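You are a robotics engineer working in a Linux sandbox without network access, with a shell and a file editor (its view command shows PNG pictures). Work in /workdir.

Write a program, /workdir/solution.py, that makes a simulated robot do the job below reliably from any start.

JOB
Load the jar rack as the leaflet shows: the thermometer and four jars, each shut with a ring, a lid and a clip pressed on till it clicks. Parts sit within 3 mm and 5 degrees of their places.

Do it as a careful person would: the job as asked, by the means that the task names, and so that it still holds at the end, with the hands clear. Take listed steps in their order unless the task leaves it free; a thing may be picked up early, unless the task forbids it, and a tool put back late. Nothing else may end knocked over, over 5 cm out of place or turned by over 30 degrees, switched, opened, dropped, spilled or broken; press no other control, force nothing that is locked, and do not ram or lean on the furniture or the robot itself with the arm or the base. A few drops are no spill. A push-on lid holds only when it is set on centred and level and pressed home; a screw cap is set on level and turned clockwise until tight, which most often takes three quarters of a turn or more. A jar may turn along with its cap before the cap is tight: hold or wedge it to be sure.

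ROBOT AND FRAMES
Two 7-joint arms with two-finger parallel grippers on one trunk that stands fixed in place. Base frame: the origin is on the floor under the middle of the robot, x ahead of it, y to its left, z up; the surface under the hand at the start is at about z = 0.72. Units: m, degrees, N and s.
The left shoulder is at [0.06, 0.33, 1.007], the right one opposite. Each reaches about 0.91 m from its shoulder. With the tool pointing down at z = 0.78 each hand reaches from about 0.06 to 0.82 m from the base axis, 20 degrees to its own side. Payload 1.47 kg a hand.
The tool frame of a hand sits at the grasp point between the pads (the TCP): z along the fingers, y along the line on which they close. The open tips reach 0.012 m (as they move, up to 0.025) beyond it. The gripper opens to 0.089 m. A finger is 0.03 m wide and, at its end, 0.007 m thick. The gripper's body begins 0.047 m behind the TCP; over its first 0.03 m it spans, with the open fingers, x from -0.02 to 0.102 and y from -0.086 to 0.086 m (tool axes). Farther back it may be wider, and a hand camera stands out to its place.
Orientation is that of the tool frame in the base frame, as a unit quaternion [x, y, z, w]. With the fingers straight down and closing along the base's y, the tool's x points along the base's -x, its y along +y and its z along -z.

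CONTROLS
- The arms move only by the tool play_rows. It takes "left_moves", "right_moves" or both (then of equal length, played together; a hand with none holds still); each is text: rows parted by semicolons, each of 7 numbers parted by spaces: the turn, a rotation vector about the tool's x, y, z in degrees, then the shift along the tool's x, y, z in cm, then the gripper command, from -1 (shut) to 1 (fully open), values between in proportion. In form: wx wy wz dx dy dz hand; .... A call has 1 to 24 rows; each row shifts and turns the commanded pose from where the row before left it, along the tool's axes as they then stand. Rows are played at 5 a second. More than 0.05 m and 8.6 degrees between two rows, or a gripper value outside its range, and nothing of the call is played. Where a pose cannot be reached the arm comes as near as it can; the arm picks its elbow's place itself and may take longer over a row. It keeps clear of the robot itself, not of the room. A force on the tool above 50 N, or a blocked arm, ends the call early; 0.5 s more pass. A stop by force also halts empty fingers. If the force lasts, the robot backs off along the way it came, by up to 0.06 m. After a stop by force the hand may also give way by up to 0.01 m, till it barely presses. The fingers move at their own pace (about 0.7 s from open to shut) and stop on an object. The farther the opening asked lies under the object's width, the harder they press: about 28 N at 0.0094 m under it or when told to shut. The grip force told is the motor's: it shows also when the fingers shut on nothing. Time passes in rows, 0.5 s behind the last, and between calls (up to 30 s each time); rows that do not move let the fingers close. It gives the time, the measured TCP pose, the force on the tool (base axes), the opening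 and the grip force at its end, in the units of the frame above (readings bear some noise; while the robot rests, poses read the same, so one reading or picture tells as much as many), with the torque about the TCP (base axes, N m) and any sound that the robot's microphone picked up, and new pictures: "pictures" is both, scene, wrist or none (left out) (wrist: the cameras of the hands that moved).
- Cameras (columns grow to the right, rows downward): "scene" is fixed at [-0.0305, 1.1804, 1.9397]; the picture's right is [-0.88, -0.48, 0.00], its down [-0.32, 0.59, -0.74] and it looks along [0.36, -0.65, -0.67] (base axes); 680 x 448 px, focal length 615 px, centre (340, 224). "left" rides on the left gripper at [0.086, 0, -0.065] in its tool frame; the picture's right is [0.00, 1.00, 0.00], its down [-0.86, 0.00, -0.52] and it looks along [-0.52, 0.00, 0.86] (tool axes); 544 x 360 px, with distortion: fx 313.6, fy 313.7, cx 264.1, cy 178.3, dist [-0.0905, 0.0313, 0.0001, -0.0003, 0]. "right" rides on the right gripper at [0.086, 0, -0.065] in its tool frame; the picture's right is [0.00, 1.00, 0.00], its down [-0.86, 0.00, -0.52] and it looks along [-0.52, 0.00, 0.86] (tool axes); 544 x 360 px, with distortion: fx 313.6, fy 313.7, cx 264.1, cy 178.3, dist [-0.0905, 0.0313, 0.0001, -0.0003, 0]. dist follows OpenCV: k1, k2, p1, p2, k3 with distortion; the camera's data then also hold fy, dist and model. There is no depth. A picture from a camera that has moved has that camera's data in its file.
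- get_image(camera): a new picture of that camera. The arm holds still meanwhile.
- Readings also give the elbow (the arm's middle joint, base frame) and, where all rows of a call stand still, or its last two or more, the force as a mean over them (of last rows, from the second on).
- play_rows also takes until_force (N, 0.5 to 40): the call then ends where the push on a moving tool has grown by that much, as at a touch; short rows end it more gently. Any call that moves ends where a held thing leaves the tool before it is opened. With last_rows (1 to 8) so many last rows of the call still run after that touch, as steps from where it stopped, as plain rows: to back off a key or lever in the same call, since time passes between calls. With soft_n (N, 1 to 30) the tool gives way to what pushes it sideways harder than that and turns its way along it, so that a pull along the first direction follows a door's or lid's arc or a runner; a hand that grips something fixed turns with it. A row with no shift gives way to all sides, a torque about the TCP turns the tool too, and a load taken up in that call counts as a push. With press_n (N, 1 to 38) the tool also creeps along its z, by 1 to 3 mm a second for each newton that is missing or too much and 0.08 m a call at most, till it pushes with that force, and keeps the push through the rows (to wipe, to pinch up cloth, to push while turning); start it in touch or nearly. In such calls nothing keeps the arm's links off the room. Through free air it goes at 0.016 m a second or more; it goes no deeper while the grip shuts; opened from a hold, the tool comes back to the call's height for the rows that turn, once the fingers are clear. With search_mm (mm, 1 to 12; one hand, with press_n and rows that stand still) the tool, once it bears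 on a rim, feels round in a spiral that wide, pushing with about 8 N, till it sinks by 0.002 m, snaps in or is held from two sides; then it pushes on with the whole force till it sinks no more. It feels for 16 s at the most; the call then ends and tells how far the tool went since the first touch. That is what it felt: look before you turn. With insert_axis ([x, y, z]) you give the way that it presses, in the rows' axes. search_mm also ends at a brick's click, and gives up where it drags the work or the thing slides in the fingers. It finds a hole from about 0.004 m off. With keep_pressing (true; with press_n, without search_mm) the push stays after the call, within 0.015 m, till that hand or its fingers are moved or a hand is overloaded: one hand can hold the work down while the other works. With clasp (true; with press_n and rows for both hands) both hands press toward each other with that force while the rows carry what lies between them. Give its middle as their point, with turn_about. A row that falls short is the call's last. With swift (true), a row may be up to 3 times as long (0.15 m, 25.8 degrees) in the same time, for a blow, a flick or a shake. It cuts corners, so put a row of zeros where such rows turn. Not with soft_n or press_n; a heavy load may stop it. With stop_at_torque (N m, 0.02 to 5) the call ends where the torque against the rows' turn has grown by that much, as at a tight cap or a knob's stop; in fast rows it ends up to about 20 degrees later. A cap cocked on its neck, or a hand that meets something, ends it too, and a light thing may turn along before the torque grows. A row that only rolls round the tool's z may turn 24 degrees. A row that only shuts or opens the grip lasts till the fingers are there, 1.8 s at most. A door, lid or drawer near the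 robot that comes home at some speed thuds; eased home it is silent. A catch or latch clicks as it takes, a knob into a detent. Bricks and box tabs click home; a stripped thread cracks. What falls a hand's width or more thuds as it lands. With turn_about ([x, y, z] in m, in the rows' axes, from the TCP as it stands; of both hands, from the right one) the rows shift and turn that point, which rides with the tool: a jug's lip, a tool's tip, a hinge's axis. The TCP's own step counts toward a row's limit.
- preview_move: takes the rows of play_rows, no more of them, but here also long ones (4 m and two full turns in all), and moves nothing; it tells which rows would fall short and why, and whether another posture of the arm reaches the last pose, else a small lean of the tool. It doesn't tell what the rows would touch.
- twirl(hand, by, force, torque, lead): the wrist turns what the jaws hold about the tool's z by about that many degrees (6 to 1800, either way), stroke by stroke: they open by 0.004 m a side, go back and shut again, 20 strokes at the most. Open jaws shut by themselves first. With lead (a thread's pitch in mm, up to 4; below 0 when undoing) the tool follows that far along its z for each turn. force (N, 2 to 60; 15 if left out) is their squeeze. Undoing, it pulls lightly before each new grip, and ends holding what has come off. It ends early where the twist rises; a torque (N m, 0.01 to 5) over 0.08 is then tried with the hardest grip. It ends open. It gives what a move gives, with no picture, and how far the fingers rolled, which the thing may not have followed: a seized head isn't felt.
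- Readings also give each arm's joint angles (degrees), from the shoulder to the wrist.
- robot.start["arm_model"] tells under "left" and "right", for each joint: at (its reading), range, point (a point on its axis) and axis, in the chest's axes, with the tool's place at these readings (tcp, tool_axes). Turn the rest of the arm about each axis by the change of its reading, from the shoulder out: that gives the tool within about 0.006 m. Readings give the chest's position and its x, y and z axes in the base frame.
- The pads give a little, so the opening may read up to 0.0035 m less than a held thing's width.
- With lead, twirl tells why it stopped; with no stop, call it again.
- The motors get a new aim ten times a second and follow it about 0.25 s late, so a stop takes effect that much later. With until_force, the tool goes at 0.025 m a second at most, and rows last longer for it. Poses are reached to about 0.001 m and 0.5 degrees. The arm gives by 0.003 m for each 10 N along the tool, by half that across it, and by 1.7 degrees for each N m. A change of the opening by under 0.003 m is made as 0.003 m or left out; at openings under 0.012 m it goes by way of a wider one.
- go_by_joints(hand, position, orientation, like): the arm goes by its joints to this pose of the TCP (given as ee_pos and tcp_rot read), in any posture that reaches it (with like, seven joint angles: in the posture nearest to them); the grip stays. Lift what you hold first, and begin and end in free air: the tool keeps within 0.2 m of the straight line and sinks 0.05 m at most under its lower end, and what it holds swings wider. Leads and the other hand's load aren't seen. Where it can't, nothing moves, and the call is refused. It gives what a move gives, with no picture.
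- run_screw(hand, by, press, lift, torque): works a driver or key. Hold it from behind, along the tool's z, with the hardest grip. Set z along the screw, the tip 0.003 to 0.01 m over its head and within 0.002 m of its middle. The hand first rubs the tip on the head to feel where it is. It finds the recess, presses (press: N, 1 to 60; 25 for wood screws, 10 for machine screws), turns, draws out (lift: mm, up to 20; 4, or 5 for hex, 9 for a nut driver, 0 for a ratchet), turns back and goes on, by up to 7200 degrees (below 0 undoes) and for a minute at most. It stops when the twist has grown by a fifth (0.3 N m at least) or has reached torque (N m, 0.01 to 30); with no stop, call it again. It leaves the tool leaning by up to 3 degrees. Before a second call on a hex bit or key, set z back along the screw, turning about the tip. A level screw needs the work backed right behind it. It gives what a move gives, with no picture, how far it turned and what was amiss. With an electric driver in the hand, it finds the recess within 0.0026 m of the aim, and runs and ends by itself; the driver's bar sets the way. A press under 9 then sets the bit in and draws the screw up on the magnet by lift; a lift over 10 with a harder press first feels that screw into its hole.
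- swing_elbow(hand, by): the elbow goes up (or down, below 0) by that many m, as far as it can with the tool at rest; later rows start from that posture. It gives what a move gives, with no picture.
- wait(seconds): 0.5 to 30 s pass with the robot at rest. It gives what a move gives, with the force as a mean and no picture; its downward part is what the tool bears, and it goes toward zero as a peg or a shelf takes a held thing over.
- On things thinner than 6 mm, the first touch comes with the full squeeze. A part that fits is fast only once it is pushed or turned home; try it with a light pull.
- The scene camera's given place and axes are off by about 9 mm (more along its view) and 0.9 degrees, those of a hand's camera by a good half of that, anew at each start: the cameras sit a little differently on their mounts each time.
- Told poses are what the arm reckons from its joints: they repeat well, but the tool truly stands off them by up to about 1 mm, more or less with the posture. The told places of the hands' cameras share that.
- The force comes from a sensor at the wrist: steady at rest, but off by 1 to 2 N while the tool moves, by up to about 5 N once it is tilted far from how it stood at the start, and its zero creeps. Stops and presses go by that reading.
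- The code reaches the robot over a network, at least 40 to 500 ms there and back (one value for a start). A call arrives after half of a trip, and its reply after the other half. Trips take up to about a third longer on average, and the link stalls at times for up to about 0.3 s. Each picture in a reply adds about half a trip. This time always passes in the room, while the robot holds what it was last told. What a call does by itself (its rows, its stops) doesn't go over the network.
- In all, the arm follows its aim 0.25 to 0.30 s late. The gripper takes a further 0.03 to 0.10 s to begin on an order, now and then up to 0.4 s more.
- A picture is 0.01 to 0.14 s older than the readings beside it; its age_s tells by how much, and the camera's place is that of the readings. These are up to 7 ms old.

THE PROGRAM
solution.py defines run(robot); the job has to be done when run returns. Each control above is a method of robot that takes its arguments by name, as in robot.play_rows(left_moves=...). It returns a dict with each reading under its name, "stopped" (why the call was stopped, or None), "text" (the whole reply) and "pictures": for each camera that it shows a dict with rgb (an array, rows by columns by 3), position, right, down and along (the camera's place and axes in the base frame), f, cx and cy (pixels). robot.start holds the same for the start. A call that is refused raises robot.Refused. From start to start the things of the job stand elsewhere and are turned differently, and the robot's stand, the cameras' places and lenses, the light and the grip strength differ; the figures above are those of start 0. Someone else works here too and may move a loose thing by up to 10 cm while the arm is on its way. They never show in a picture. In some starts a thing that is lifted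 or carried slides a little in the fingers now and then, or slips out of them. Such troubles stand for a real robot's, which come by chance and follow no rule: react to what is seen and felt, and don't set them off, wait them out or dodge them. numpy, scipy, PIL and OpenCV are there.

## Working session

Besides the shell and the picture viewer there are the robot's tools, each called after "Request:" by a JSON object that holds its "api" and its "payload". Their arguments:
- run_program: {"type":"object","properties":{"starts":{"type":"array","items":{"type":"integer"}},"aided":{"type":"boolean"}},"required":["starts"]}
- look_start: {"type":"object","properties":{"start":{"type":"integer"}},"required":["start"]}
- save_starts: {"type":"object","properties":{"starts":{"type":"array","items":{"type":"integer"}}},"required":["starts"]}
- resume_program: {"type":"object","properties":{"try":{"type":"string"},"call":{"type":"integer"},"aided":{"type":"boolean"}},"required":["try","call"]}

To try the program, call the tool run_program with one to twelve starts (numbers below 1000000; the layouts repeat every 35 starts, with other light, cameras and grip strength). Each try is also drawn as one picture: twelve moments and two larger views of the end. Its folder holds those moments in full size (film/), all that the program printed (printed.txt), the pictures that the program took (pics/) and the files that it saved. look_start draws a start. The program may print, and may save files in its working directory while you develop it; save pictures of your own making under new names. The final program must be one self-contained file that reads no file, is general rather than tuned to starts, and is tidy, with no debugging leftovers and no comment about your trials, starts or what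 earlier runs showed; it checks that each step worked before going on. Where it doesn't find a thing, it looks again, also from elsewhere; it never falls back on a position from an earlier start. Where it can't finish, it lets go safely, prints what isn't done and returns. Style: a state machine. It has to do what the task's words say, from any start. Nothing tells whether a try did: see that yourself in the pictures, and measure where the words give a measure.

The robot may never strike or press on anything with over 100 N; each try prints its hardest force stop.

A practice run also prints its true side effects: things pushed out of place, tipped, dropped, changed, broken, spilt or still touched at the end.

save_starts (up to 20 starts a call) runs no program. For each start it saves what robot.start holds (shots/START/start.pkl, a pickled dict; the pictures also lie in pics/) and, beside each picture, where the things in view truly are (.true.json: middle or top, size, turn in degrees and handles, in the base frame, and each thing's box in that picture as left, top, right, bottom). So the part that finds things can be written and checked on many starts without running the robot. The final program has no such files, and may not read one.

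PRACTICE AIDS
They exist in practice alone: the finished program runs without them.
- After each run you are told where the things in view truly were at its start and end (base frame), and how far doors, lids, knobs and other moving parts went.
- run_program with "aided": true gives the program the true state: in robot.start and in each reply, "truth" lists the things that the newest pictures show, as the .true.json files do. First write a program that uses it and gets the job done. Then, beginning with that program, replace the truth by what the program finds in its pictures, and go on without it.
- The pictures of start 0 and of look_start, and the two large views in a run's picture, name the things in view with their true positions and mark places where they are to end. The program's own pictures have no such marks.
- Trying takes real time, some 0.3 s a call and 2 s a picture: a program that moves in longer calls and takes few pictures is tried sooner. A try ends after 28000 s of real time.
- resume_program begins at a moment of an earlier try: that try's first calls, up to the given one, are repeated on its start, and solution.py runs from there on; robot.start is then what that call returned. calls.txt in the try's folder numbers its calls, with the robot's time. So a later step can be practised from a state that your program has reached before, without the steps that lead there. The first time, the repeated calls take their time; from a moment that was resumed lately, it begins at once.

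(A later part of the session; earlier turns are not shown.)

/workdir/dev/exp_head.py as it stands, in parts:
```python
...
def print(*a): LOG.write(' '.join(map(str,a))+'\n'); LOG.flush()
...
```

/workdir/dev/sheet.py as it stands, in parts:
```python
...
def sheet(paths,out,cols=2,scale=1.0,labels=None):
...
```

```bash
cd /workdir; sed -n 331,620p src/g_job.py
```

```text
        self.body = Body(robot, self.bench)
        self.move, self.failures, self.combed = None, [], set()
        self.troubles = self.streak = self.moves = self.surveys = 0

    def run(self):
        state = self.survey
        while state:
            try:
                state = state()
            except (Trouble, self.body.robot.Refused) as trouble:
                print(f"Trouble: {trouble}.")
                self.troubles, self.streak = self.troubles + 1, self.streak + 1
                state = self.recover if self.troubles < self.MOST_TROUBLES + 5 else None
        print(f"Not done: {', '.join(self.bench.undone)}." if self.bench.undone else "The rack is loaded.")

    def survey(self):
        """Looks over the whole table from high up, each time from a little elsewhere."""
        body, bench = self.body, self.bench
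        if self.surveys == self.MOST_SURVEYS:
            return self.finish
        aside = 0.03 * (self.surveys % 4) * np.array([-1, (-1) ** self.surveys, 0])
        self.surveys, self.streak = self.surveys + 1, 0
        views, close_ups = {arm: [] for arm in body.arms}, {}
        for arm, lens in body.lenses.items():
            mirror = np.array([1, arm.outward, 1])
            for eye, target, heading in SURVEY_SPOTS:
                body.travel(arm, tool_for_view(eye * mirror + aside, target * mirror, heading * arm.outward * DEG))
                views[arm].append(body.look(arm))
            if not bench.furniture:
                arm.play(gap=0.03, rest=2)
                close_ups[arm] = [views[arm][-1], body.look(arm)]
                arm.play(gap=FULL_GAP)
                learn_table(lens, views[arm])
                find_mount(lens, close_ups[arm])
        high, furniture = sum(views.values(), []), {}
        for kind in FURNITURE:
            found = bench.furniture and track(bench.furniture[kind], high, bench.things)
            if not found or found.score < kind.sure:
                found = max(found or Thing(kind, None), find_furniture(kind, high, furniture.values()), key=score_of)
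            if found.score < kind.sure * (1 if self.surveys == 1 else 0.7):
                return self.survey
            furniture[kind] = found
        if bench.furniture:
            bench.move_rack(furniture.pop(RACK).frame)
        else:
            furniture[RACK].frame = nearest_turn(furniture[RACK].frame, 90, Y)
        bench.furniture.update(furniture)
        bench.loose, bench.hints, bench.clutter = [], [], TABLE + 0.15
        bench.ends = table_ends(high) + (-0.02, 0.02)
        for arm in reversed(close_ups):
            around_rack = body.look_at(bench.furniture[RACK].place, 0.33, 3, [arm])
            calibrate(body.lenses[arm], close_ups[arm], views[arm] + around_rack,
                      [bench.furniture[kind] for kind in (RACK, JAR_BOARD, LID_BOARD)])
        return partial(self.sort_out, high)

    def sort_out(self, views):
        """Takes what is plain to see for known, and notes the rest for a closer look."""
        bench = self.bench
        for kind in filter(bench.missing, PARTS):
            planes = Planes(views, (0.62, bench.ends.mean()), (0.33, np.ptp(bench.ends) / 2 - 0.06))
            found = find_parts(kind, planes, bench.things, bench.seats_near(kind))
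            for thing in found[:2 * kind.count + 1]:
                plain = kind.spins and tilt_of(thing.frame) < 0.01 and thing.score > 1.3 * kind.sure
                if plain and bench.missing(kind) and apart(thing.place, bench.furniture[RACK].place) > 0.1:
                    bench.loose.append(thing)
                else:
                    bench.hints.append(thing)
        bench.weed()
        bench.clutter = find_clutter(views, bench.things + bench.hints)
        return self.choose

    def choose(self):
        """Picks the next part, its grip and where it goes; or else, where to look."""
        bench, kind = self.bench, self.bench.due
        bench.weed()
        if kind is None or self.troubles >= self.MOST_TROUBLES or self.moves >= self.MOST_MOVES:
            return self.finish
        if self.streak >= 4:
            return self.survey
        if bench.unpressed:
            return partial(self.press_home, bench.unpressed[0])
        hint = next((hint for hint in bench.hints if hint.kind is kind), None)
        if hint:
            return partial(self.inspect, hint)
        things = [thing for thing in bench.loose if thing.kind is kind]
        self.move = things and plan_move(things, bench.open_seats(kind), self.body.arms, bench.ground, self.failures)
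        if self.move:
            self.moves += 1
            return self.grasp
        if things and bench.hints:
            return partial(self.inspect, bench.hints[0])
        return self.comb if bench.missing(kind) and (kind, self.surveys) not in self.combed else self.survey

    def comb(self):
        """Lays out a search from close by, starting at the board that the missing kind came on."""
        bench, kind = self.bench, self.bench.due
        self.combed.add((kind, self.surveys))
        home = bench.furniture[LID_BOARD if kind in (LID, CLIP) else JAR_BOARD].frame
        spots = apply(home, grid((-0.09, 0.09), (-0.13, 0.08), [0]))
        spots = np.r_[spots, grid((0.4, 0.6, 0.8), around(0.5, 0.25), [0])[:15 * (self.surveys > 1)]]
        for spot in sorted(spots, key=lambda spot: -apart(spot, apply(home, -0.1 * Y[None])[0])):
            bench.suspect(kind, spot)
        return self.choose

    def inspect(self, hint):
        """Takes a close look at a place where a part may be."""
        bench, kind = self.bench, hint.kind
        views = self.body.look_at(hint.place, 0.2 if hint.score else 0.27)
        bench.hints.remove(hint)
        reach = 0.03 if hint.score else 0.15
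        likely = bench.seats_near(kind, hint.place, reach) + [hint.frame] * bool(hint.score)
        found = views and find_parts(kind, Planes(views, hint.place, (reach, reach)), bench.things, likely)
        if not hint.score:
            bench.hints[:0] = found[:bench.missing(kind) + 1]
        elif found:
            thing = refit(kind, found[0].frame, views, bench.things, tips=[0] if kind.spins else TIPS)
            if thing.score > kind.sure * (1 if kind.spins or self.combed else 1.3):
                bench.adopt(thing, views)
        return self.choose

    def grasp(self):
        """Looks at the part from just above, goes down round it and lifts it."""
        body, bench, move = self.body, self.bench, self.move
        arm, kind, width = move.arm, move.thing.kind, move.hold.width / 1000
        view = body.regard(arm, move.source @ move.grip, move.thing)
        bench.loose.remove(move.thing)
        bench.suspect(kind, move.thing.place)
        seen = track(Thing(kind, move.source), [view], bench.things)
        if seen.score < 0.7 * kind.sure or apart(seen.place, move.thing.place) > 0.006:
            self.failures.append(move.source @ move.grip)
            raise Trouble(f"the {kind.name} is not where it was")
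        move.source = spun_like(seen, move.source)
        tool = move.source @ move.grip
        self.failures.append(tool)
        body.open_round(arm, tool, width)
        tight = bench.ground().room_to_grip(tool[None], width, SLACKS[-1])[0] < 0.002
        touched, left = body.lower(arm, tool, view, beyond=0.005 * tight)
        if left > 0.003:
            raise Trouble(f"the fingers met something on their way down to the {kind.name}")
        if touched or tight:
            body.play(arm, backed_off(arm.aim, tip_depth(width) - tip_depth(arm.gap) + 0.0007 if touched else -left))
        body.grip(arm, kind, width)
        body.load = Thing(kind, np.linalg.inv(move.grip))
        body.rise(arm)
        self.failures.pop()
        return self.hand_over if move.target is None else self.carry

    def hand_over(self):
        """Turns a lid the right way up: the other hand takes it from its far side, and then sets it down."""
        body, move = self.body, self.move
        giver, taker = sorted(body.arms, key=lambda arm: arm is not move.arm)
        offer, grip = plan_hand_over(body.load, giver, taker, self.bench.ground())
        body.travel(giver, offer)
        body.parked.clear()
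        lid = offer @ body.load.frame
        body.reach(taker, lid @ shifted(grip, HOVER * Z))
        view = body.look(taker)
        seen = narrow(LID, lid[None], [view], 0.006, looseness(LID) * (1, 1, 1, 0.2, 0.2, 0.2))
        if seen.score < 0.7 * LID.sure:
            raise Trouble("the lid is not to be seen in the other hand")
        tool = shifted(lid @ grip, seen.place - place_of(lid) + place_of(taker.aim - view.tool))
        body.play(taker, tool @ pose(np.eye(3), -0.04 * Z), rest=1)
        body.play(taker, tool, step=0.005, until_force=TOUCH)
        body.grip(taker, LID, move.hold.width / 1000)
        body.load, move.arm = Thing(LID, np.linalg.inv(grip)), taker
        giver.play(gap=FULL_GAP, rest=2)
        body.play(giver, giver.aim @ pose(np.eye(3), -0.1 * Z), step=0.02)
        return self.recover

    def carry(self, tries=2):
        """Brings the part over its place, and measures both there till the way down is known."""
        body, move = self.body, self.move
        arm, kind = move.arm, move.thing.kind
        tool = tool_for_load(body.load, shifted(move.target, kind.drop * Z), move.target @ move.grip)
        for _ in range(4):
            view = body.regard(arm, tool, self.bench.bearer(move.seat))
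            load = body.load = measure_load(body.load, view)
            if arm.read("finger_gap") < move.hold.width / 1000 - 0.007 or kind is RING and load.score < 0.5 * kind.sure:
                body.lose_load(arm)
            if move.seat is not None:
                self.measure_seat(move.seat, view)
                seat = nearest_turn(self.bench.seat_frame(kind, move.seat), 180, move.target[:3, 0])
                move.target = spun_like(Thing(kind, seat), move.target)
            former, tool = tool, tool_for_load(load, shifted(move.target, kind.drop * Z), tool)
            if apart(place_of(tool), place_of(former)) < 0.005 and angle_between(tool, former) < 4 * DEG:
                return partial(self.put, tool, view, tries)
        raise Trouble(f"the {kind.name} keeps shifting in the fingers")

    def measure_seat(self, seat, view):
        bench, load = self.bench, self.body.load
        things = bench.things + self.body.carried(view.tool)
        seen = track(bench.furniture[RACK], [view], things)
        if seen.score > (0.8 if bench.stacks[seat] else 0.45) * RACK.sure:
            bench.move_rack(seen.frame)
        elif not bench.stacks[seat]:
            self.streak += 4
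            raise Trouble("the rack is not where it was")
        stack = bench.stacks[seat]
        for thing in stack[-2 if load.kind is LID else -1:]:
            seen = track(thing, [view], things, 0.003)
            if seen.score > 0.6 * thing.kind.sure and apart(seen.place, thing.place) < 0.005:
                thing.frame = seen.frame
            elif thing is stack[-1]:
                self.failures.append(self.move.target @ self.move.grip)
                bench.doubt(stack.pop())
                raise Trouble(f"the {thing.kind.name} is not to be seen on its seat")

    def put(self, tool, view, tries):
        """Sets the part down till it bears, presses a clip home, and lets go."""
        body, move = self.body, self.move
        arm, kind = move.arm, move.thing.kind
        arm.clicks, seats = 0, move.seat is not None
        left = body.lower(arm, tool, view, beyond=0.0 if kind.drop else 0.007)[1]
        if left > kind.leeway and seats and kind is not RING:
            left = body.coax(arm, left)
        if left > (kind.leeway if seats else 0.011) and not arm.clicks:
            body.rise(arm)
            if tries > 1:
                return partial(self.carry, tries - 1)
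            self.failures.append(tool)
            raise Trouble(f"the {kind.name} did not go home")
        if seats and kind is CLIP:
            body.press(arm, PUSH)
            if arm.clicks:
                self.bench.clicked.add(move.seat)
        self.bench.hints.pop(0)
        self.bench.suspect(kind, place_of(move.target))
        body.let_go(arm)
        return self.verify

    def verify(self):
        """Looks whether the part lies as it was set down."""
        bench, move = self.bench, self.move
        kind, release = move.thing.kind, shifted(move.arm.aim, place_of(move.arm.aim - hovering(move.arm.aim)))
        view = self.body.regard(move.arm, release, Thing(kind, move.target))
        thing = lies_at(kind, move.target, [view], bench.things, 0.01 if move.seat is None else 0.004)
        bench.hints.pop(0)
        if not thing and move.seat not in bench.clicked:
            bench.doubt(Thing(kind, move.target))
            raise Trouble(f"the {kind.name} does not lie as it should")
        (bench.loose if move.seat is None else bench.stacks[move.seat]).append(thing or Thing(kind, move.target))
        self.streak = 0
        return self.choose

    def press_home(self, seat):
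        """Pushes with the shut finger tips on a clip that takes more force than a grip can pass on."""
        body, bench = self.body, self.bench
        clip = bench.stacks[seat][-1]
        arm, tool = plan_press(clip, body.arms, bench.ground(clip))
        view = body.regard(arm, tool, clip)
        seen = track(clip, [view], bench.things)
        if seen.score < 0.7 * CLIP.sure or apart(seen.place, clip.place) > 0.005:
            bench.doubt(bench.stacks[seat].pop())
            raise Trouble("the clip no longer stands on its lid")
        arm.clicks = 0
        arm.play(gap=0, rest=2)
        if body.lower(arm, shifted(tool, seen.place - clip.place), view, beyond=0.006)[0]:
            body.press(arm, PUSH)
        body.rise(arm)
        arm.play(gap=FULL_GAP)
        if not arm.clicks:
            bench.loose.append(bench.stacks[seat].pop())
            raise Trouble("the clip did not click")
        bench.clicked.add(seat)
        return self.choose

    def recover(self):
        """Sets down what the hand holds, and gets clear."""
        body, move = self.body, self.move
        if body.load:
            tool = plan_set_down(body.load, move, self.bench.ground(), self.failures)
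            self.failures.append(tool)
            body.lower(move.arm, tool, body.regard(move.arm, tool), beyond=0.012)
            self.bench.suspect(body.load.kind, place_of(self.failures.pop()))
        for arm in body.arms:
            if arm.gap < FULL_GAP:
                body.let_go(arm)
        return self.choose if self.bench.furniture else self.survey

    def finish(self):
        for arm in self.body.arms:
            self.body.park(arm)


def run(robot):
    Job(robot).run()
```

```bash
cd /workdir; ls runs/029_start59 runs/029_start59/film; sed -n '/#9[0-9] /,/#103 /p' runs/029_start59/log.txt | cut -c1-420 | head -30; cat dev/wrap.py
```

```text
runs/029_start59:
calls.txt
dev.pkl
film
film.png
log.txt
pics
printed.txt
solution.py
v0004.jpg
v0006.jpg
v0008.jpg
v0010.jpg
v0014.jpg
v0016.jpg
v0018.jpg
v0020.jpg
v0023.jpg
v0025.jpg
v0027.jpg
v0031.jpg
v0033.jpg
v0035.jpg
v0037.jpg
v0039.jpg
v0041.jpg
v0066.jpg
v0076.jpg
v0078.jpg
v0080.jpg
v0082.jpg
v0084.jpg
v0094.jpg

runs/029_start59/film:
00_560s.png
01_592s.png
02_592s.png
03_623s.png
04_657s.png
05_693s.png
06_693s.png
07_734s.png
08_773s.png
09_814s.png
10_814s.png
11_833s.png
  #91 swing_elbow 0.04365604130096856 [ 649.2   20.2 1000.8] F [-0.9  0.2 -0.8] gap 53.9/0.00 23.40N 
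  #94 look right [-10  38  13  92  84  84 140]
     narrow lid 0.43 (650.2 -0.2 1002.0) t90.6 ERR [1.2 0.8 1. ] t90 y180.0
  #96 play_rows  [ 650.2  -12.1 1002.4] F [ 0.2 -0.6  0. ] gap 88.9/88.90 0.10N 
  #97 play_rows  [ 650.   -11.7 1002.2] F [ 0.2 -0.8  0.1] gap 53.7/44.50 27.60N 
RECOVER #99 t=779 cpu=40
  #101 play_rows  [657.6  -5.2 862.6] F [0.6 0.8 0.5] gap 53.7/44.50 27.90N stopped in row 12 (right hand): the force on the tool passed
  TROUBLE a move was stopped in row 12 (right hand): the force on the tool passed its limit at 80 N (the readings are from after the stop); the commanded pose is now the measured one
RECOVER #102 t=789 cpu=41
  #103 play_rows  [654.6  -7.5 866.6] F [-1.3 -0.7  3.9] gap 53.7/44.50 27.40N stopped in row 11 (right hand): the force on the tool passed


# ======== dev wrapper (not part of the final program)
import pickle, time as _time, traceback
_MT = 9
_LOG = open('log.txt', 'w'); _S = dict(n=0, t=0.0, truth=[], job=None, depth=0, cpu=_time.process_time())
_NAMES = {'jar rack': 'rack', 'cherry jar': 'jar', 'rubber sealing ring': 'ring', 'glass jar lid': 'lid', 'preserving thermometer': 'thermometer', 'spring clip': 'clip'}
np.set_printoptions(precision=1, suppress=True, linewidth=200)
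def _log(*a): _LOG.write(' '.join(map(str, a)) + '\n'); _LOG.flush()
def _desc(t):
    if t is None: return 'None'
    s = '%s %.2f (%.1f %.1f %.1f) t%.1f' % (t.kind.name[:5], t.score, *(1000 * t.place), tilt_of(t.frame) / DEG)
    if not t.kind.spins: s += ' y%.1f' % (np.arctan2(t.frame[1, 0], t.frame[0, 0]) / DEG)
    tr = [x for x in _S['truth'] if _NAMES.get(x['name']) == t.kind.name and apart(x['centre'], t.place) < .02 and abs(x['centre'][2] - t.place[2]) < .04]
    if tr: s += ' ERR %s t%s y%s' % (1000 * (t.place - tr[0]['centre']), tr[0]['tilt'], tr[0]['yaw'])
    return s
def _wrapfit(name):
    f = globals()[name]
    def g(*a, **k):
        _S['depth'] += name in ('refit', 'find_parts', 'find_furniture')
        try: r = f(*a, **k)
        finally: _S['depth'] -= name in ('refit', 'find_parts', 'find_furniture')
        if _S['depth'] == 0 and r is not None:
            for t in (r[:6] if isinstance(r, list) else [r]):
                _log('    ', name, _desc(t)); _S.setdefault('fits', []).append((_S.get('pic'), name, t.kind.name, t.frame.copy(), t.score))
        return r
    globals()[name] = g
for _n in ('narrow', 'refit', 'find_parts', 'find_furniture'): _wrapfit(_n)
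class _Spy:
    def __init__(s, r): s.r = r; s.start = r.start; s.Refused = r.Refused
    def __getattr__(s, name):
        def g(**k):
            _S['n'] += 1
            try: r = getattr(s.r, name)(**k)
            except s.r.Refused as e: _log('  REFUSED', name, e); raise
            _S['t'] = r.get('t', _S['t'])
            if r.get('truth'): _S['truth'] = r['truth']
            if name == 'get_image':
                p = dict(r['pictures'][k['camera']]); _S['pic'] = _S['n']; cv2.imwrite('v%04d.jpg' % _S['n'], p.pop('rgb')[..., ::-1], [1, 95])
                j = _S['job']; arm = [a for a in j.body.arms if a.side == k['camera']][0]; l = j.body.lenses[arm]
                _S.setdefault('pics', {})[_S['n']] = dict(pic=p, side=arm.side, gap=float(arm.read('finger_gap')), mount=l.mount.copy(), table=l.table, truth=r.get('truth'), aim=arm.aim.copy(), things=[(t.kind.name, t.frame.copy()) for t in j.bench.things], load=j.body.load and (j.body.load.kind.name, j.body.load.frame))
                _log('  #%d look %s' % (_S['n'], arm.side), np.round(arm.joints / DEG).astype(int))
            else:
                side = k.get('hand') or ('left' if 'left_moves' in k else 'right')
                notes = [l for l in r['text'].split('\n') if any(w in l for w in ('heard', 'short', 'left the', 'slid', 'slip'))]
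                mv = k.get(side + '_moves', '')
                if name != 'play_rows' or r['stopped'] or notes or 'until_force' in k or _S.get('loud') or float(r[side + '_grip_force']) > .25 and mv.count(';') < 3:
                    _log('  #%d %s %s' % (_S['n'], name, k.get('by', '')), 1000 * np.array(r[side + '_ee_pos']), 'F', np.array(r[side + '_ft_force']), 'gap %.1f/%.2f %.2fN' % (1000 * r[side + '_finger_gap'], (float(mv.split()[-1]) + 1) * 44.45 if mv else 0, r[side + '_grip_force']), (r['stopped'] or '')[:60], *[n[:90] for n in notes])
            return r
        return g
def _wrapstate(name):
    f = getattr(Job, name)
    def g(self, *a):
        _S['job'] = self
        _log('%s #%d t=%.0f cpu=%.0f' % (name.upper(), _S['n'], _S['t'], _time.process_time() - _S['cpu']))
        try: r = f(self, *a)
        except Trouble as e: _log('  TROUBLE', e); raise
        finally: pickle.dump(dict(pics=_S.get('pics'), fits=_S.get('fits')), open('dev.pkl', 'wb'))
        m = self.move
        if name == 'choose' and m and r == self.grasp and m.target is None: _log('  MOVE', _desc(m.thing), m.arm.side, 'HANDOVER')
        elif name == 'choose' and m and r == self.grasp:
            tl = lambda f: round(np.arccos(np.clip(-(f @ m.grip)[2, 2], -1, 1)) / DEG * np.sign((f @ m.grip)[2, 0] + 1e-6))
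            _log('  MOVE', _desc(m.thing), m.arm.side, 'hold', HOLDS[m.thing.kind].index(m.hold), '%d>%d' % (tl(m.source), tl(m.target)), 'seat', m.seat, 1000 * place_of(m.target), 't%.0f' % (tilt_of(m.target) / DEG), 'held', 1000 * place_of(np.linalg.inv(m.grip)))
        return r
    g.__name__ = name; setattr(Job, name, g)
for _n in _STATES: _wrapstate(_n)
_ml = measure_load
def measure_load(load, view):
    r = _ml(load, view)
    if r: _log('    load', 1000 * r.place, 'change', 1000 * (r.place - load.place), rotvec(r.frame[:3, :3] @ load.frame[:3, :3].T) / DEG)
    return r
_lower = Body.lower
def _lo(self, *a, **k):
    r = _lower(self, *a, **k); _log('    left', np.round(1000 * r[1], 1), 'touch' * r[0]); return r
Body.lower = _lo
def run(robot):
    Job.MOST_TROUBLES = _MT
    try: Job(_Spy(robot)).run()
    except Exception: _log(traceback.format_exc()); print(traceback.format_exc()[-600:])
    _log('END t=%.0f' % _S['t'])
```

```bash
cd /workdir; cat src/d_kinds.py; sed -n 1,120p src/c_view.py
```

```text
# ---------------------------------------------------------------- the things of the job

TABLE = 0.72
BOARD = TABLE + 0.009
FLOORS = TABLE, BOARD
UPRIGHT = np.eye(3)[None]


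def headings(step, whole=360):
    return turn(Z, np.arange(0, whole, step) * DEG)


def leaning(step, pitch, roll=0):
    return headings(step) @ turn(Y, roll * DEG) @ turn(X, pitch * DEG)


def dots(radius, z, count=6):
    return circle(radius, z, count=count)[:, :3]


def facing(points, normals):
    """Marks that only count where they are seen squarely, as under glass; a longer normal allows more slant."""
    return np.c_[points, np.broadcast_to(normals, points.shape)]


def shown_marks(marks, frames, eye):
    """Where marks are in the base frame, and how much each counts from the eye."""
    points = apply(frames, marks[:, :3])
    if marks.shape[1] == 3:
        return points, np.ones(points.shape[:-1])
    return points, ramp(dot(marks[:, 3:] @ np.swapaxes(frames[..., :3, :3], -1, -2), unit(eye - points)), 0.6, 1)


@dataclass(eq=False)
class Kind:
    """What a kind of thing looks like: its shape, and the marks on it and beside it that have and lack its paint.

    Its rests are rows of a pitch in degrees at which it lies firm, and the floors on which it may do so.
    Its leans are orientations in which it may be propped on an edge, its stands those in which it may be set down.
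    It is let go from the drop above its seat, and is home if it bears within the leeway of that.
    """
    name: str
    count: int
    shape: Shape
    paint: str
    marks: np.ndarray
    beside: np.ndarray
    rests: tuple = ()
    leans: tuple = ()
    stands: tuple = (UPRIGHT,)
    drop: float = 0.0
    leeway: float = 0.0045
    spins: bool = False
    sure: float = 0.3
    plain: float = 0.25

    def resting(self, turns, floor):
        """Poses over the origin with the lowest point on the floor."""
        return pose(turns, np.outer(floor - np.min(turns[:, 2] @ self.shape.skin.T, 1), Z))


def board(name, solids, edges):
    shape = Shape([Block((-130, 130), (-135, 135), (0, 9))] + solids,
                  [rectangle((-129.6, 129.6), (-134.8, 134.8), 9, step=14)] + edges, screens=solids[:1])
    return Kind(name, 1, shape, "wood", rectangle((-115, 115), (-120, 120), 9, step=60)[:, :3],
                rectangle((-148, 148), (-153, 153), 0, step=75)[:, :3], sure=0.36)


def clip_edges(y):
    return [path((-30.15, y, -20), (-30.15, y, 10.8), (30.15, y, 10.8), (30.15, y, -20), step=5),
            path((-27.75, y, -15), (-27.75, y, 8.8), (27.75, y, 8.8), (27.75, y, -15), step=5),
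            path((-10.6, 0.9 * y, 12), (-10.6, 0.9 * y, 21.2), (10.6, 0.9 * y, 21.2), (10.6, 0.9 * y, 12))]


CUPS = grid((-43, 43), (-43, 43))
PEDESTALS = around(94.5, 31.5)[::2]

RACK = Kind("rack", 1, Shape(
    [Drum(97, (0, 9)), Drum(11, (9, 62))] + [Drum(28.5, (9, 29), *cup) for cup in CUPS],
    [circle(97, 8.7, count=80), circle(7.6, 60, count=20)]
    + [circle(*rim, *cup, count=16) for cup in CUPS for rim in ((27, 28.5), (25.1, 25.3))],
    screens=[Drum(97, (0, 8.7)), Drum(11, (9, 60))] + [Drum(28.5, (9, 25.3), *cup) for cup in CUPS]),
    "steel", np.r_[dots(88, 9, 12), dots(40, 9)], dots(112, 0, 12), plain=0.45)
JAR_BOARD = board(
    "jar board", [Drum(16, (9, 44), 70, -90)] + [Drum(radius, (9, top), -85, y) for y in PEDESTALS
                                                   for radius, top in ((21.5, 19), (17, 23))],
    [circle(10, 44, 70, -90, 10)] + [circle(17.3, 23, -85, y, 12) for y in PEDESTALS])
LID_BOARD = board("lid board", [Block((-94.5, 94.5), (-111, -59), (9, 40.2))],
                  [rectangle((-94, 94), (-110.7, -59.3), 39.9, step=8)])
LEAFLET = Kind("leaflet", 1, Shape(
    [Slope((-3, 152), (-212, 212), (0, 280))],
    [path((144, 210.4, 260), (0, 210.4, 2), (0, -210.4, 2), (144, -210.4, 260), (144, 210.4, 260), step=14)],
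    screens=[]), "paper", grid((0.05, 0.2, 0.5, 0.85), around(0.195, 0.065)) @ [[0.144, 0, 0.26], [0, 1, 0]],
    np.r_[grid([-0.015], around(0.2, 0.04), [0]), grid((0.01, 0.03), (-0.235, 0.235), [0])], sure=0.2)

JAR_SIDE = np.r_[dots(21, -22, 9), dots(21, -6, 10), dots(21, 10, 11)]
JAR_OUTWARD = unit(JAR_SIDE * (1, 1, 0))
JAR = Kind("jar", 4, Shape(
    [Drum(24, (-40, 25)), Drum(27, (25, 30)), Drum(20, (30, 40))],
    [circle(27, 30), circle(27, 24.8), circle(16.4, 38.5), circle(16.4, 35.5),
     circle(18.5, -36, count=24), circle(22, -40, count=24)],
    flanks=[(21, range(-30, 22, 6)), (24, range(-30, 22, 12)), (27, (25.8, 27.4, 29)), (19.7, (32, 34, 36, 38))],
    screens=[Drum(21, (-36, 24.8)), Drum(27, (24.8, 30)), Drum(19, (30, 35.5)),
             *tube((16.4, 19), (35.5, 38.5)), *tube((17.6, 19.2), (35, 40.2))]),
    "red", np.r_[facing(dots(11, 37, 8), 3 * Z), facing(JAR_SIDE, JAR_OUTWARD)],
    np.r_[facing(dots(18.5, 39, 8), 3 * Z), facing(0.021 * JAR_OUTWARD + 0.032 * Z, JAR_OUTWARD)],
    rests=((0, FLOORS), (87.3, FLOORS)), stands=(UPRIGHT, leaning(30, 87.3)), spins=True, leeway=0.011, plain=0.4)
RING = Kind("ring", 4, Shape(
    [Drum(27, (-1.5, 1.5))], [circle(26.9, 1.4), circle(27, -1.5), circle(20.7, 1.4)]),
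    "rubber", dots(24, 1.5, 12), dots(12, 1.5),
    rests=((0, FLOORS + (BOARD + 0.010, BOARD + 0.070)),), leans=(leaning(60, 15),), drop=0.004, spins=True)
LID = Kind("lid", 4, Shape(
    [Drum(27, (-8, 2.6)), Drum(25, (2.6, 5)), Drum(9, (5, 7.8))],
    [circle(26.95, -8), circle(26.95, 2.6), circle(25, 5.1, count=24), circle(11, 5, count=16),
     circle(8.95, 7.7, count=16), circle(20.8, -8, count=24)]),
    "glass", np.r_[facing(np.r_[dots(19, 5, 8), dots(5, 8, 3)], 1.4 * Z), facing(dots(16, -8, 10), -1.4 * Z),
                   facing(dots(27, -4, 16), unit(dots(27, 0, 16)))],
    np.r_[facing(dots(36, -2, 8), 1.4 * Z), facing(dots(36, -2, 8), -1.4 * Z)],
    rests=((0, FLOORS), (180, FLOORS)), leans=(leaning(45, 15),), spins=True)
CLIP = Kind("clip", 4, Shape(
    [Block((-30.15, 30.15), (-6, 6), (8.8, 10.8)), Block((-10.6, 10.6), (-5.6, 5.6), (10.8, 21.2)),
     Block((-30.15, -27.75), (-6, 6), (-21, 8.8)), Block((27.75, 30.15), (-6, 6), (-21, 8.8))],
    clip_edges(-6) + clip_edges(6) + [path((side * x, -5, z), (side * x, 5, z), step=3.3) for side in (-1, 1)
                                      for x, z in ((30.15, 10.8), (10.5, 21), (29.7, -20.8), (25.4, -16.2))]),
    "dark", grid((-0.007, 0, 0.007), (-0.002, 0.002), [0.017]),
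    np.r_[grid((-0.018, 0.018), [0], [0.022]), grid([0], [0], [0.031])],
    rests=((90, FLOORS), (0, (TABLE, BOARD + 0.003))),
    leans=[leaning(10, *lean) for lean in ((73, 0), (90, -10), (90, 10), (108, 0), (122, 0), (143, 0))],
    stands=(headings(30, 180), leaning(30, 90)), leeway=0.006, plain=0.6)
THERMOMETER = Kind("thermometer", 1, Shape(
    [Drum(7, (-69, -8)), Drum(7.5, (-8, 53)), Drum(8.9, (53, 65)), Drum(6.1, (65, 69))],
    [circle(8.85, 53, count=16), circle(8.85, 64.7, count=12), circle(6.1, 69, count=16)],
    flanks=[(7, range(-64, -10, 6)), (7.5, range(-5, 50, 6)), (8.9, (55, 58, 61, 64))]),
    "red", dots(3, 61, 4), dots(16, 61), rests=((0, (BOARD,)), (89.3, FLOORS)),
    stands=(leaning(30, 89.3),), spins=True, leeway=0.011)

FURNITURE = RACK, JAR_BOARD, LID_BOARD, LEAFLET
PARTS = JAR, RING, LID, CLIP, THERMOMETER


@dataclass(eq=False)
class Thing:
    kind: Kind
    frame: np.ndarray
    score: float = 0.0

    @property
    def place(self):
        return place_of(self.frame)

    def hides(self, points, eye):
        inverse = np.linalg.inv(self.frame)
        return hidden(self.kind.shape.solids, apply(inverse, points), apply(inverse, eye[None]))


def finger_shape(gap):
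    half, tip, edges = 500 * gap, 1000 * tip_depth(gap) - 1.5, []
    for side in (-1, 1):
        pad, back = side * half, side * (half + 7.2)
        edges += [path((-11, pad, tip), (11, pad, tip), step=2),
                  path((-14.9, pad, tip - 3), (-14.9, pad, tip - 25), step=2),
                  path((15, back, tip), (15, back, tip - 10), step=1.5),
                  path((15, side * (half + 3), tip), (15, side * (half + 6), tip), step=0.75)]
    return Shape([], edges)


# ---------------------------------------------------------------- solids and outlines

class Block:
    """A box along its owner's axes; sizes in mm."""

    def __init__(self, x, y, z):
        self.low, self.high = np.array([x, y, z], float).T / 1000

    def slab(self, start, way, inset, axis):
        a = (self.low[axis] + inset - start[axis]) / way[axis]
        b = (self.high[axis] - inset - start[axis]) / way[axis]
        return np.minimum(a, b), np.maximum(a, b)

    def span(self, start, way, inset):
        """How far along each ray it enters and leaves the solid; rays are given as rows of x, y and z."""
        enter, leave = zip(*[self.slab(start, way, inset, axis) for axis in range(3)])
        return np.max(enter, 0), np.min(leave, 0)

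    @property
    def corners(self):
        return grid(*zip(self.low, self.high))

    def skin(self, step):
        """Points all over the surface."""
        points = grid(*[spaced(low, high, step) for low, high in zip(self.low, self.high)])
        return points[np.any((points == self.low) | (points == self.high), 1)]


class Drum(Block):
    """A cylinder along its owner's z; sizes in mm."""

    def __init__(self, radius, z, x=0, y=0):
        super().__init__((x - radius, x + radius), (y - radius, y + radius), z)
        self.radius, self.middle = radius / 1000, np.array([x, y]) / 1000

    def span(self, start, way, inset):
        x, y, square = start[0] - self.middle[0], start[1] - self.middle[1], way[0] ** 2 + way[1] ** 2
        nearest = -(x * way[0] + y * way[1]) / square
        half = ((self.radius - inset) ** 2 - (x + nearest * way[0]) ** 2 - (y + nearest * way[1]) ** 2) / square
        half = np.sign(half) * np.sqrt(np.abs(half))
        enter, leave = self.slab(start, way, inset, 2)
        return np.maximum(enter, nearest - half), np.minimum(leave, nearest + half)

    def skin(self, step):
        section = grid(spaced(0, self.radius, step), spaced(self.low[2], self.high[2], step))
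        rim = (section[:, 0] == self.radius) | np.isin(section[:, 1], (self.low[2], self.high[2]))
        return np.concatenate([circle(*1000 * np.r_[ring, self.middle], count=1 + int(6.3 * ring[0] / step))[:, :3]
                               for ring in section[rim]])


class Wall(Drum):
    """A tube's wall, as a ray meets it on its way into the hollow, or else on its way out."""

    def __init__(self, radii, z, inward):
        super().__init__(radii[1], z)
        self.hollow, self.inward = Drum(radii[0], (-9000, 9000)), inward

    def span(self, start, way, inset):
        enter, leave = super().span(start, way, inset)
        into, out = self.hollow.span(start, way, -inset)
        return (enter, np.minimum(leave, into)) if self.inward else (np.maximum(enter, out), leave)


def tube(radii, z):
    return [Wall(radii, z, inward) for inward in (True, False)]


class Slope(Block):
    """A wedge: the part of a box under the plane through its lowest front edge and its highest back edge."""

    def span(self, start, way, inset):
        enter, leave = super().span(start, way, inset)
        normal = unit(np.cross(self.high - self.low, Y))
        toward = np.tensordot(normal, way, 1)
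        cut = (self.low @ normal - np.tensordot(normal, start, 1) - inset) / toward
        return np.where(toward < 0, np.maximum(enter, cut), enter), np.where(toward < 0, leave, np.minimum(leave, cut))


def first_hit(solids, points, goal, inset):
    """The share of the way from each point to the goal at which a solid is met (inf: none)."""
    start, way = (np.moveaxis(rays, -1, 0).copy() for rays in np.broadcast_arrays(points, goal - points))
    way[np.abs(way) < 1e-9] = 1e-9
    hit = np.full(start.shape[1:], np.inf)
    for solid in solids:
        enter, leave = solid.span(start, way, inset)
        hit = np.where(np.minimum(leave, 1) > np.maximum(enter, 0), np.minimum(hit, enter), hit)
    return hit


def hidden(solids, points, eye):
    return first_hit(solids, points, eye, 0.0004) < np.inf


def circle(radius, z, x=0, y=0, count=36):
    """Edge samples as rows of a point (given in mm) and a tangent."""
    angle = (np.arange(count) + 0.5) * 2 * np.pi / count
    cos, sin, zero = np.cos(angle), np.sin(angle), 0 * angle
    return np.c_[np.c_[x + radius * cos, y + radius * sin, z + zero] / 1000, -sin, cos, zero]


def path(*corners, step=4.0):
    rows = []
    for a, b in zip(np.array(corners[:-1], float), np.array(corners[1:], float)):
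        count = max(1, round(np.linalg.norm(b - a) / step))
        part = (np.arange(count)[:, None] + 0.5) / count
        rows.append(np.c_[(a + part * (b - a)) / 1000, np.tile(unit(b - a), (count, 1))])
    return np.concatenate(rows)


def rectangle(x, y, z, step=4.0):
    return path(*[(x[i], y[j], z) for i, j in ((0, 0), (1, 0), (1, 1), (0, 1), (0, 0))], step=step)


class Shape:
    """Solids, the edges that show well, and round flanks (radius, heights) that show against the background.

    The screens are the solids as far as they hide those edges: without hollows and clear glass.
    """
```

```bash
cd /workdir; dev/r <<'E'
import glob
fs=sorted(glob.glob('runs/029_start59/film/*.png'))
ims=[cv2.imread(f)[...,::-1] for f in fs[7:11]]
print([i.shape for i in ims])
ims.append(cv2.imread('runs/029_start59/v0094.jpg')[...,::-1])
ims=[cv2.resize(np.ascontiguousarray(i),(600,400)) for i in ims]
sheet(ims,'out/a.png',3)
E
tail -30 runs/029_start59/calls.txt | cut -c1-200 | head -12
```

```text
[(400, 640, 3), (400, 640, 3), (400, 640, 3), (400, 640, 3)]
369 771.3 s play_rows
370 771.4 s get_image
371 772.6 s play_rows
372 774.8 s play_rows
373 776.2 s play_rows
374 777.6 s play_rows
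375 779.2 s play_rows
376 784.1 s play_rows
377 787.1 s play_rows
378 788.7 s play_rows
379 791.6 s play_rows
380 793.2 s play_rows
```

View /workdir/out/a.png

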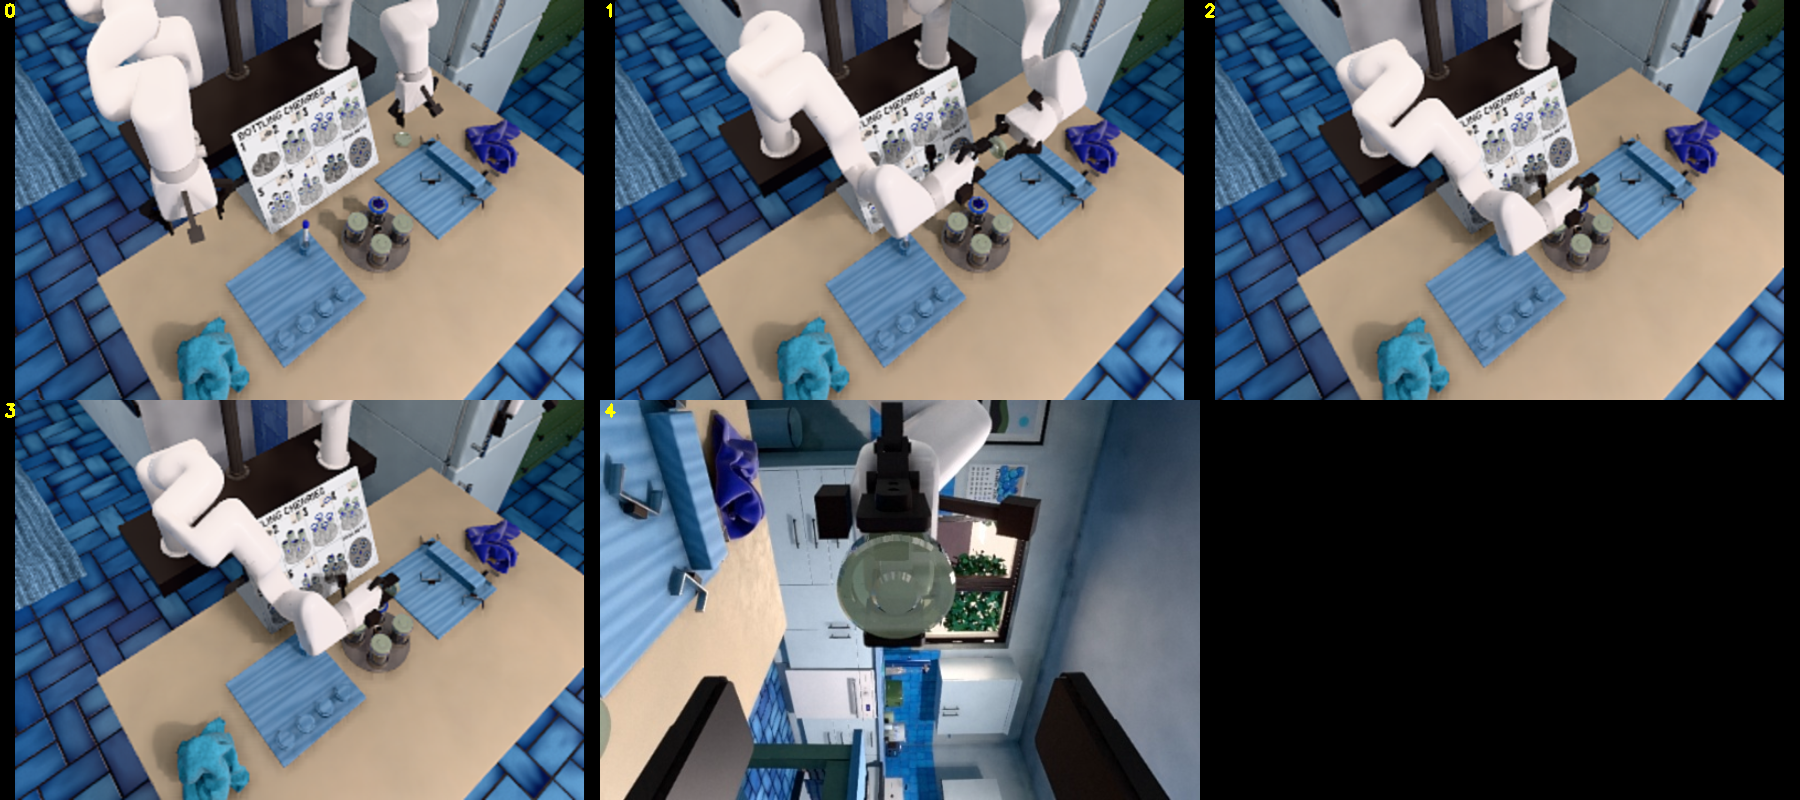

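```bash
cd /workdir; grep -n "#48\|#50\|#53 \|#55 " runs/029_start59/log.txt | cut -c1-400; cat dev/dv.py; cat dev/r; cat dev/mk.py; cat dev/resume.py | head -40
```

```text
44:  #48 play_rows  [703.1  30.4 974.9] F [-0.7  0.3 -1. ] gap 53.7/44.50 27.60N  left hand out of reach, approached as far as the arm can: row 5 (row 5: the arm is stretch
45:  #50 play_rows  [ 537.7  238.1 1046.9] F [-0.4  1.  -1.1] gap 53.7/44.50 27.50N  left hand out of reach, approached as far as the arm can: row 12 (row 12: joint 5, 6 at it
49:  #53 play_rows  [548.6 292.3 880.3] F [-0.5  0.7 -0.7] gap 53.2/44.50 27.80N  left hand out of reach, approached as far as the arm can: row 21 (row 21: joint 6, 7 at it
51:  #55 play_rows  [554.5 281.8 978.9] F [-0.3  0.7 -0.7] gap 53.2/44.50 27.40N  left hand out of reach, approached as far as the arm can: row 4 (row 4: joint 6, 7 at its 
# load a run's pictures
import sys,os,time,pickle,glob; sys.path.insert(0,'/workdir/dev')
from pv import *
KINDS={k.name:k for k in FURNITURE+PARTS}
class Run:
    def __init__(s,name):
        s.dir=glob.glob('/workdir/runs/%s*'%name)[0]; d=pickle.load(open(s.dir+'/dev.pkl','rb')); s.pics,s.fits=d['pics'],d['fits']
    def view(s,n):
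        p=s.pics[n]; pic=dict(p['pic'],rgb=cv2.imread(s.dir+'/v%04d.jpg'%n)[...,::-1].copy()); l=Lens(pic); l.mount,l.table=p['mount'],p['table']
        v=View(pic,l,p['gap']); v.rgb=pic['rgb']; return v
    def things(s,n): return [Thing(KINDS[k],f) for k,f in s.pics[n]['things']]
    def load(s,n):
        l=s.pics[n]['load']; return l and Thing(KINDS[l[0]],l[1])
    def fitted(s,n): return [Thing(KINDS[k],f,sc) for m,_,k,f,sc in s.fits if m==n]
    def truth(s,n,kind,near):
        return min((t for t in s.pics[n]['truth'] if NAMES[t['name']] is kind),key=lambda t:np.linalg.norm(t['centre']-near))
#!/bin/bash
# run a scratch script (stdin) with the dev helpers
cd /workdir; rm -f out/a.png; (echo "import sys; sys.path.insert(0,'/workdir/dev'); from dv import *"; cat) > /tmp/scratch_$$.py; python /tmp/scratch_$$.py "$@"; rm /tmp/scratch_$$.py
# mk.py [final] : builds solution.py
import sys,glob,re
src=''.join(open(p).read() for p in sorted(glob.glob('/workdir/src/[a-z]_*.py')))
if sys.argv[1:2]!=['final']:
    job=src[src.index('class Job'):]
    states=sorted(set(re.findall(r'(?:return|else|=|partial\() ?self\.(\w+)(?=[ ,\n])',job))&set(re.findall(r'def (\w+)',job)))
    src+='\n_STATES = %r\n'%states+open('/workdir/dev/wrap.py').read()
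    for extra in sys.argv[1:]: src+=open('/workdir/dev/'+extra).read()
    print(states)
open('/workdir/solution.py','w').write(src); compile(src,'s','exec')


_run, _so = run, Job.sort_out
def _sort_out(self, views):
    b = self.bench
    if not b.seated:
        for x, y, level in [[736.0, -17.0, 3.0], [742.0, -105.0, 3.0], [657.0, -109.0, 3.0], [651.0, -24.0, 2.0]]:
            seat = min(range(4), key=lambda s: apart(place_of(b.seat_frame(JAR, s)), (x / 1000, y / 1000)))
            for kind in PARTS[:int(level)]: b.stacks[seat].append(Thing(kind, b.seat_frame(kind, seat), 1))
            if level == 4: b.clicked.add(seat)
    RACK.sure = 0.3
    return _so(self, views)
Job.sort_out = _sort_out
def run(robot):
    RACK.sure = 0.2
    pics = {'right': {'f': 313.6, 'fy': 313.7, 'cx': 264.1, 'cy': 178.3, 'dist': [np.float64(-0.0905), np.float64(0.0313), np.float64(0.0001), np.float64(-0.0003), np.float64(0.0)]}, 'left': {'f': 313.6, 'fy': 313.7, 'cx': 264.1, 'cy': 178.3, 'dist': [np.float64(-0.0905), np.float64(0.0313), np.float64(0.0001), np.float64(-0.0003), np.float64(0.0)]}}
    for p in pics.values(): p['rgb'] = np.zeros((360, 544, 3))
    spy = type('R', (), {'__getattr__': lambda s, n: getattr(robot, n)})()
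    spy.start = dict(robot.start, pictures=pics, arm_model={'left': {'at': [71.22, -19.55, -40.46, 117.26, -12.86, 78.12, -144.83], 'range': [[-175.0, 175.0], [-116.0, 118.0], [-175.0, 175.0], [-3.0, 181.0], [-175.0, 175.0], [-95.0, 178.0], [-175.0, 175.0]], 'point': [[0.06, 0.33, 0.0], [0.06, 0.33, 0.0], [0.0284, 0.4228, 0.2761], [0.0728, 0.3982, 0.2895], [0.3696, 0.2105, 0.2931], [0.3696, 0.2105, 0.2931], [0.4319, 0.1668, 0.1961]], 'axis': [[0.0, 0.0, -1.0], [0.9468, 0.3219, 0.0], [0.1077, -0.3168, -0.9424], [0.5235, 0.8239, -0.2172], [-0.8006, 0.5629, 0.2054], [0.5752, 0.818, 0.0006], [-0.0007, -0.0003, 1.0]], 'slides': [False, False, False, False, False, False, False], 'tcp': [0.432, 0.1669, 0.0463], 'tool_axes': [[-1.0, -0.0009, -0.0007], [-0.0009, 1.0, 0.0003], [0.0007, 0.0003, -1.0]]}, 'right': {'at': [-39.89, -14.06, -5.91, 128.46, -1.49, 65.51, 135.13], 'range': [[-175.0, 175.0], [-116.0, 118.0], [-175.0, 175.0], [-3.0, 181.0], [-175.0, 175.0], [-95.0, 178.0], [-175.0, 175.0]], 'point': [[0.06, -0.33, 0.0], [0.06, -0.33, 0.0], [0.0054, -0.2843, 0.2842], [0.0408, -0.321, 0.2969], [0.2825, -0.5655, 0.2256], [0.2825, -0.5655, 0.2256], [0.3364, -0.6192, 0.1286]], 'axis': [[0.0, 0.0, 1.0], [0.6414, 0.7672, 0.0], [-0.1864, 0.1558, 0.97], [0.7146, 0.6991, 0.025], [0.6439, -0.6433, -0.4141], [0.7072, 0.707, 0.0014], [0.0013, 0.0007, -1.0]], 'slides': [False, False, False, False, False, False, False], 'tcp': [0.3366, -0.6191, -0.0212], 'tool_axes': [[-1.0, 0.0024, -0.0013], [0.0024, 1.0, 0.0007], [0.0013, 0.0007, -1.0]]}})
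    spy.start.setdefault('chest position', [-0.0, -0.0001, 1.0071]); spy.start.setdefault('chest axes', [[1.0, 0.0004, 0.0], [-0.0004, 1.0, 0.0], [0.0, 0.0, 1.0]])
    _run(spy)
```

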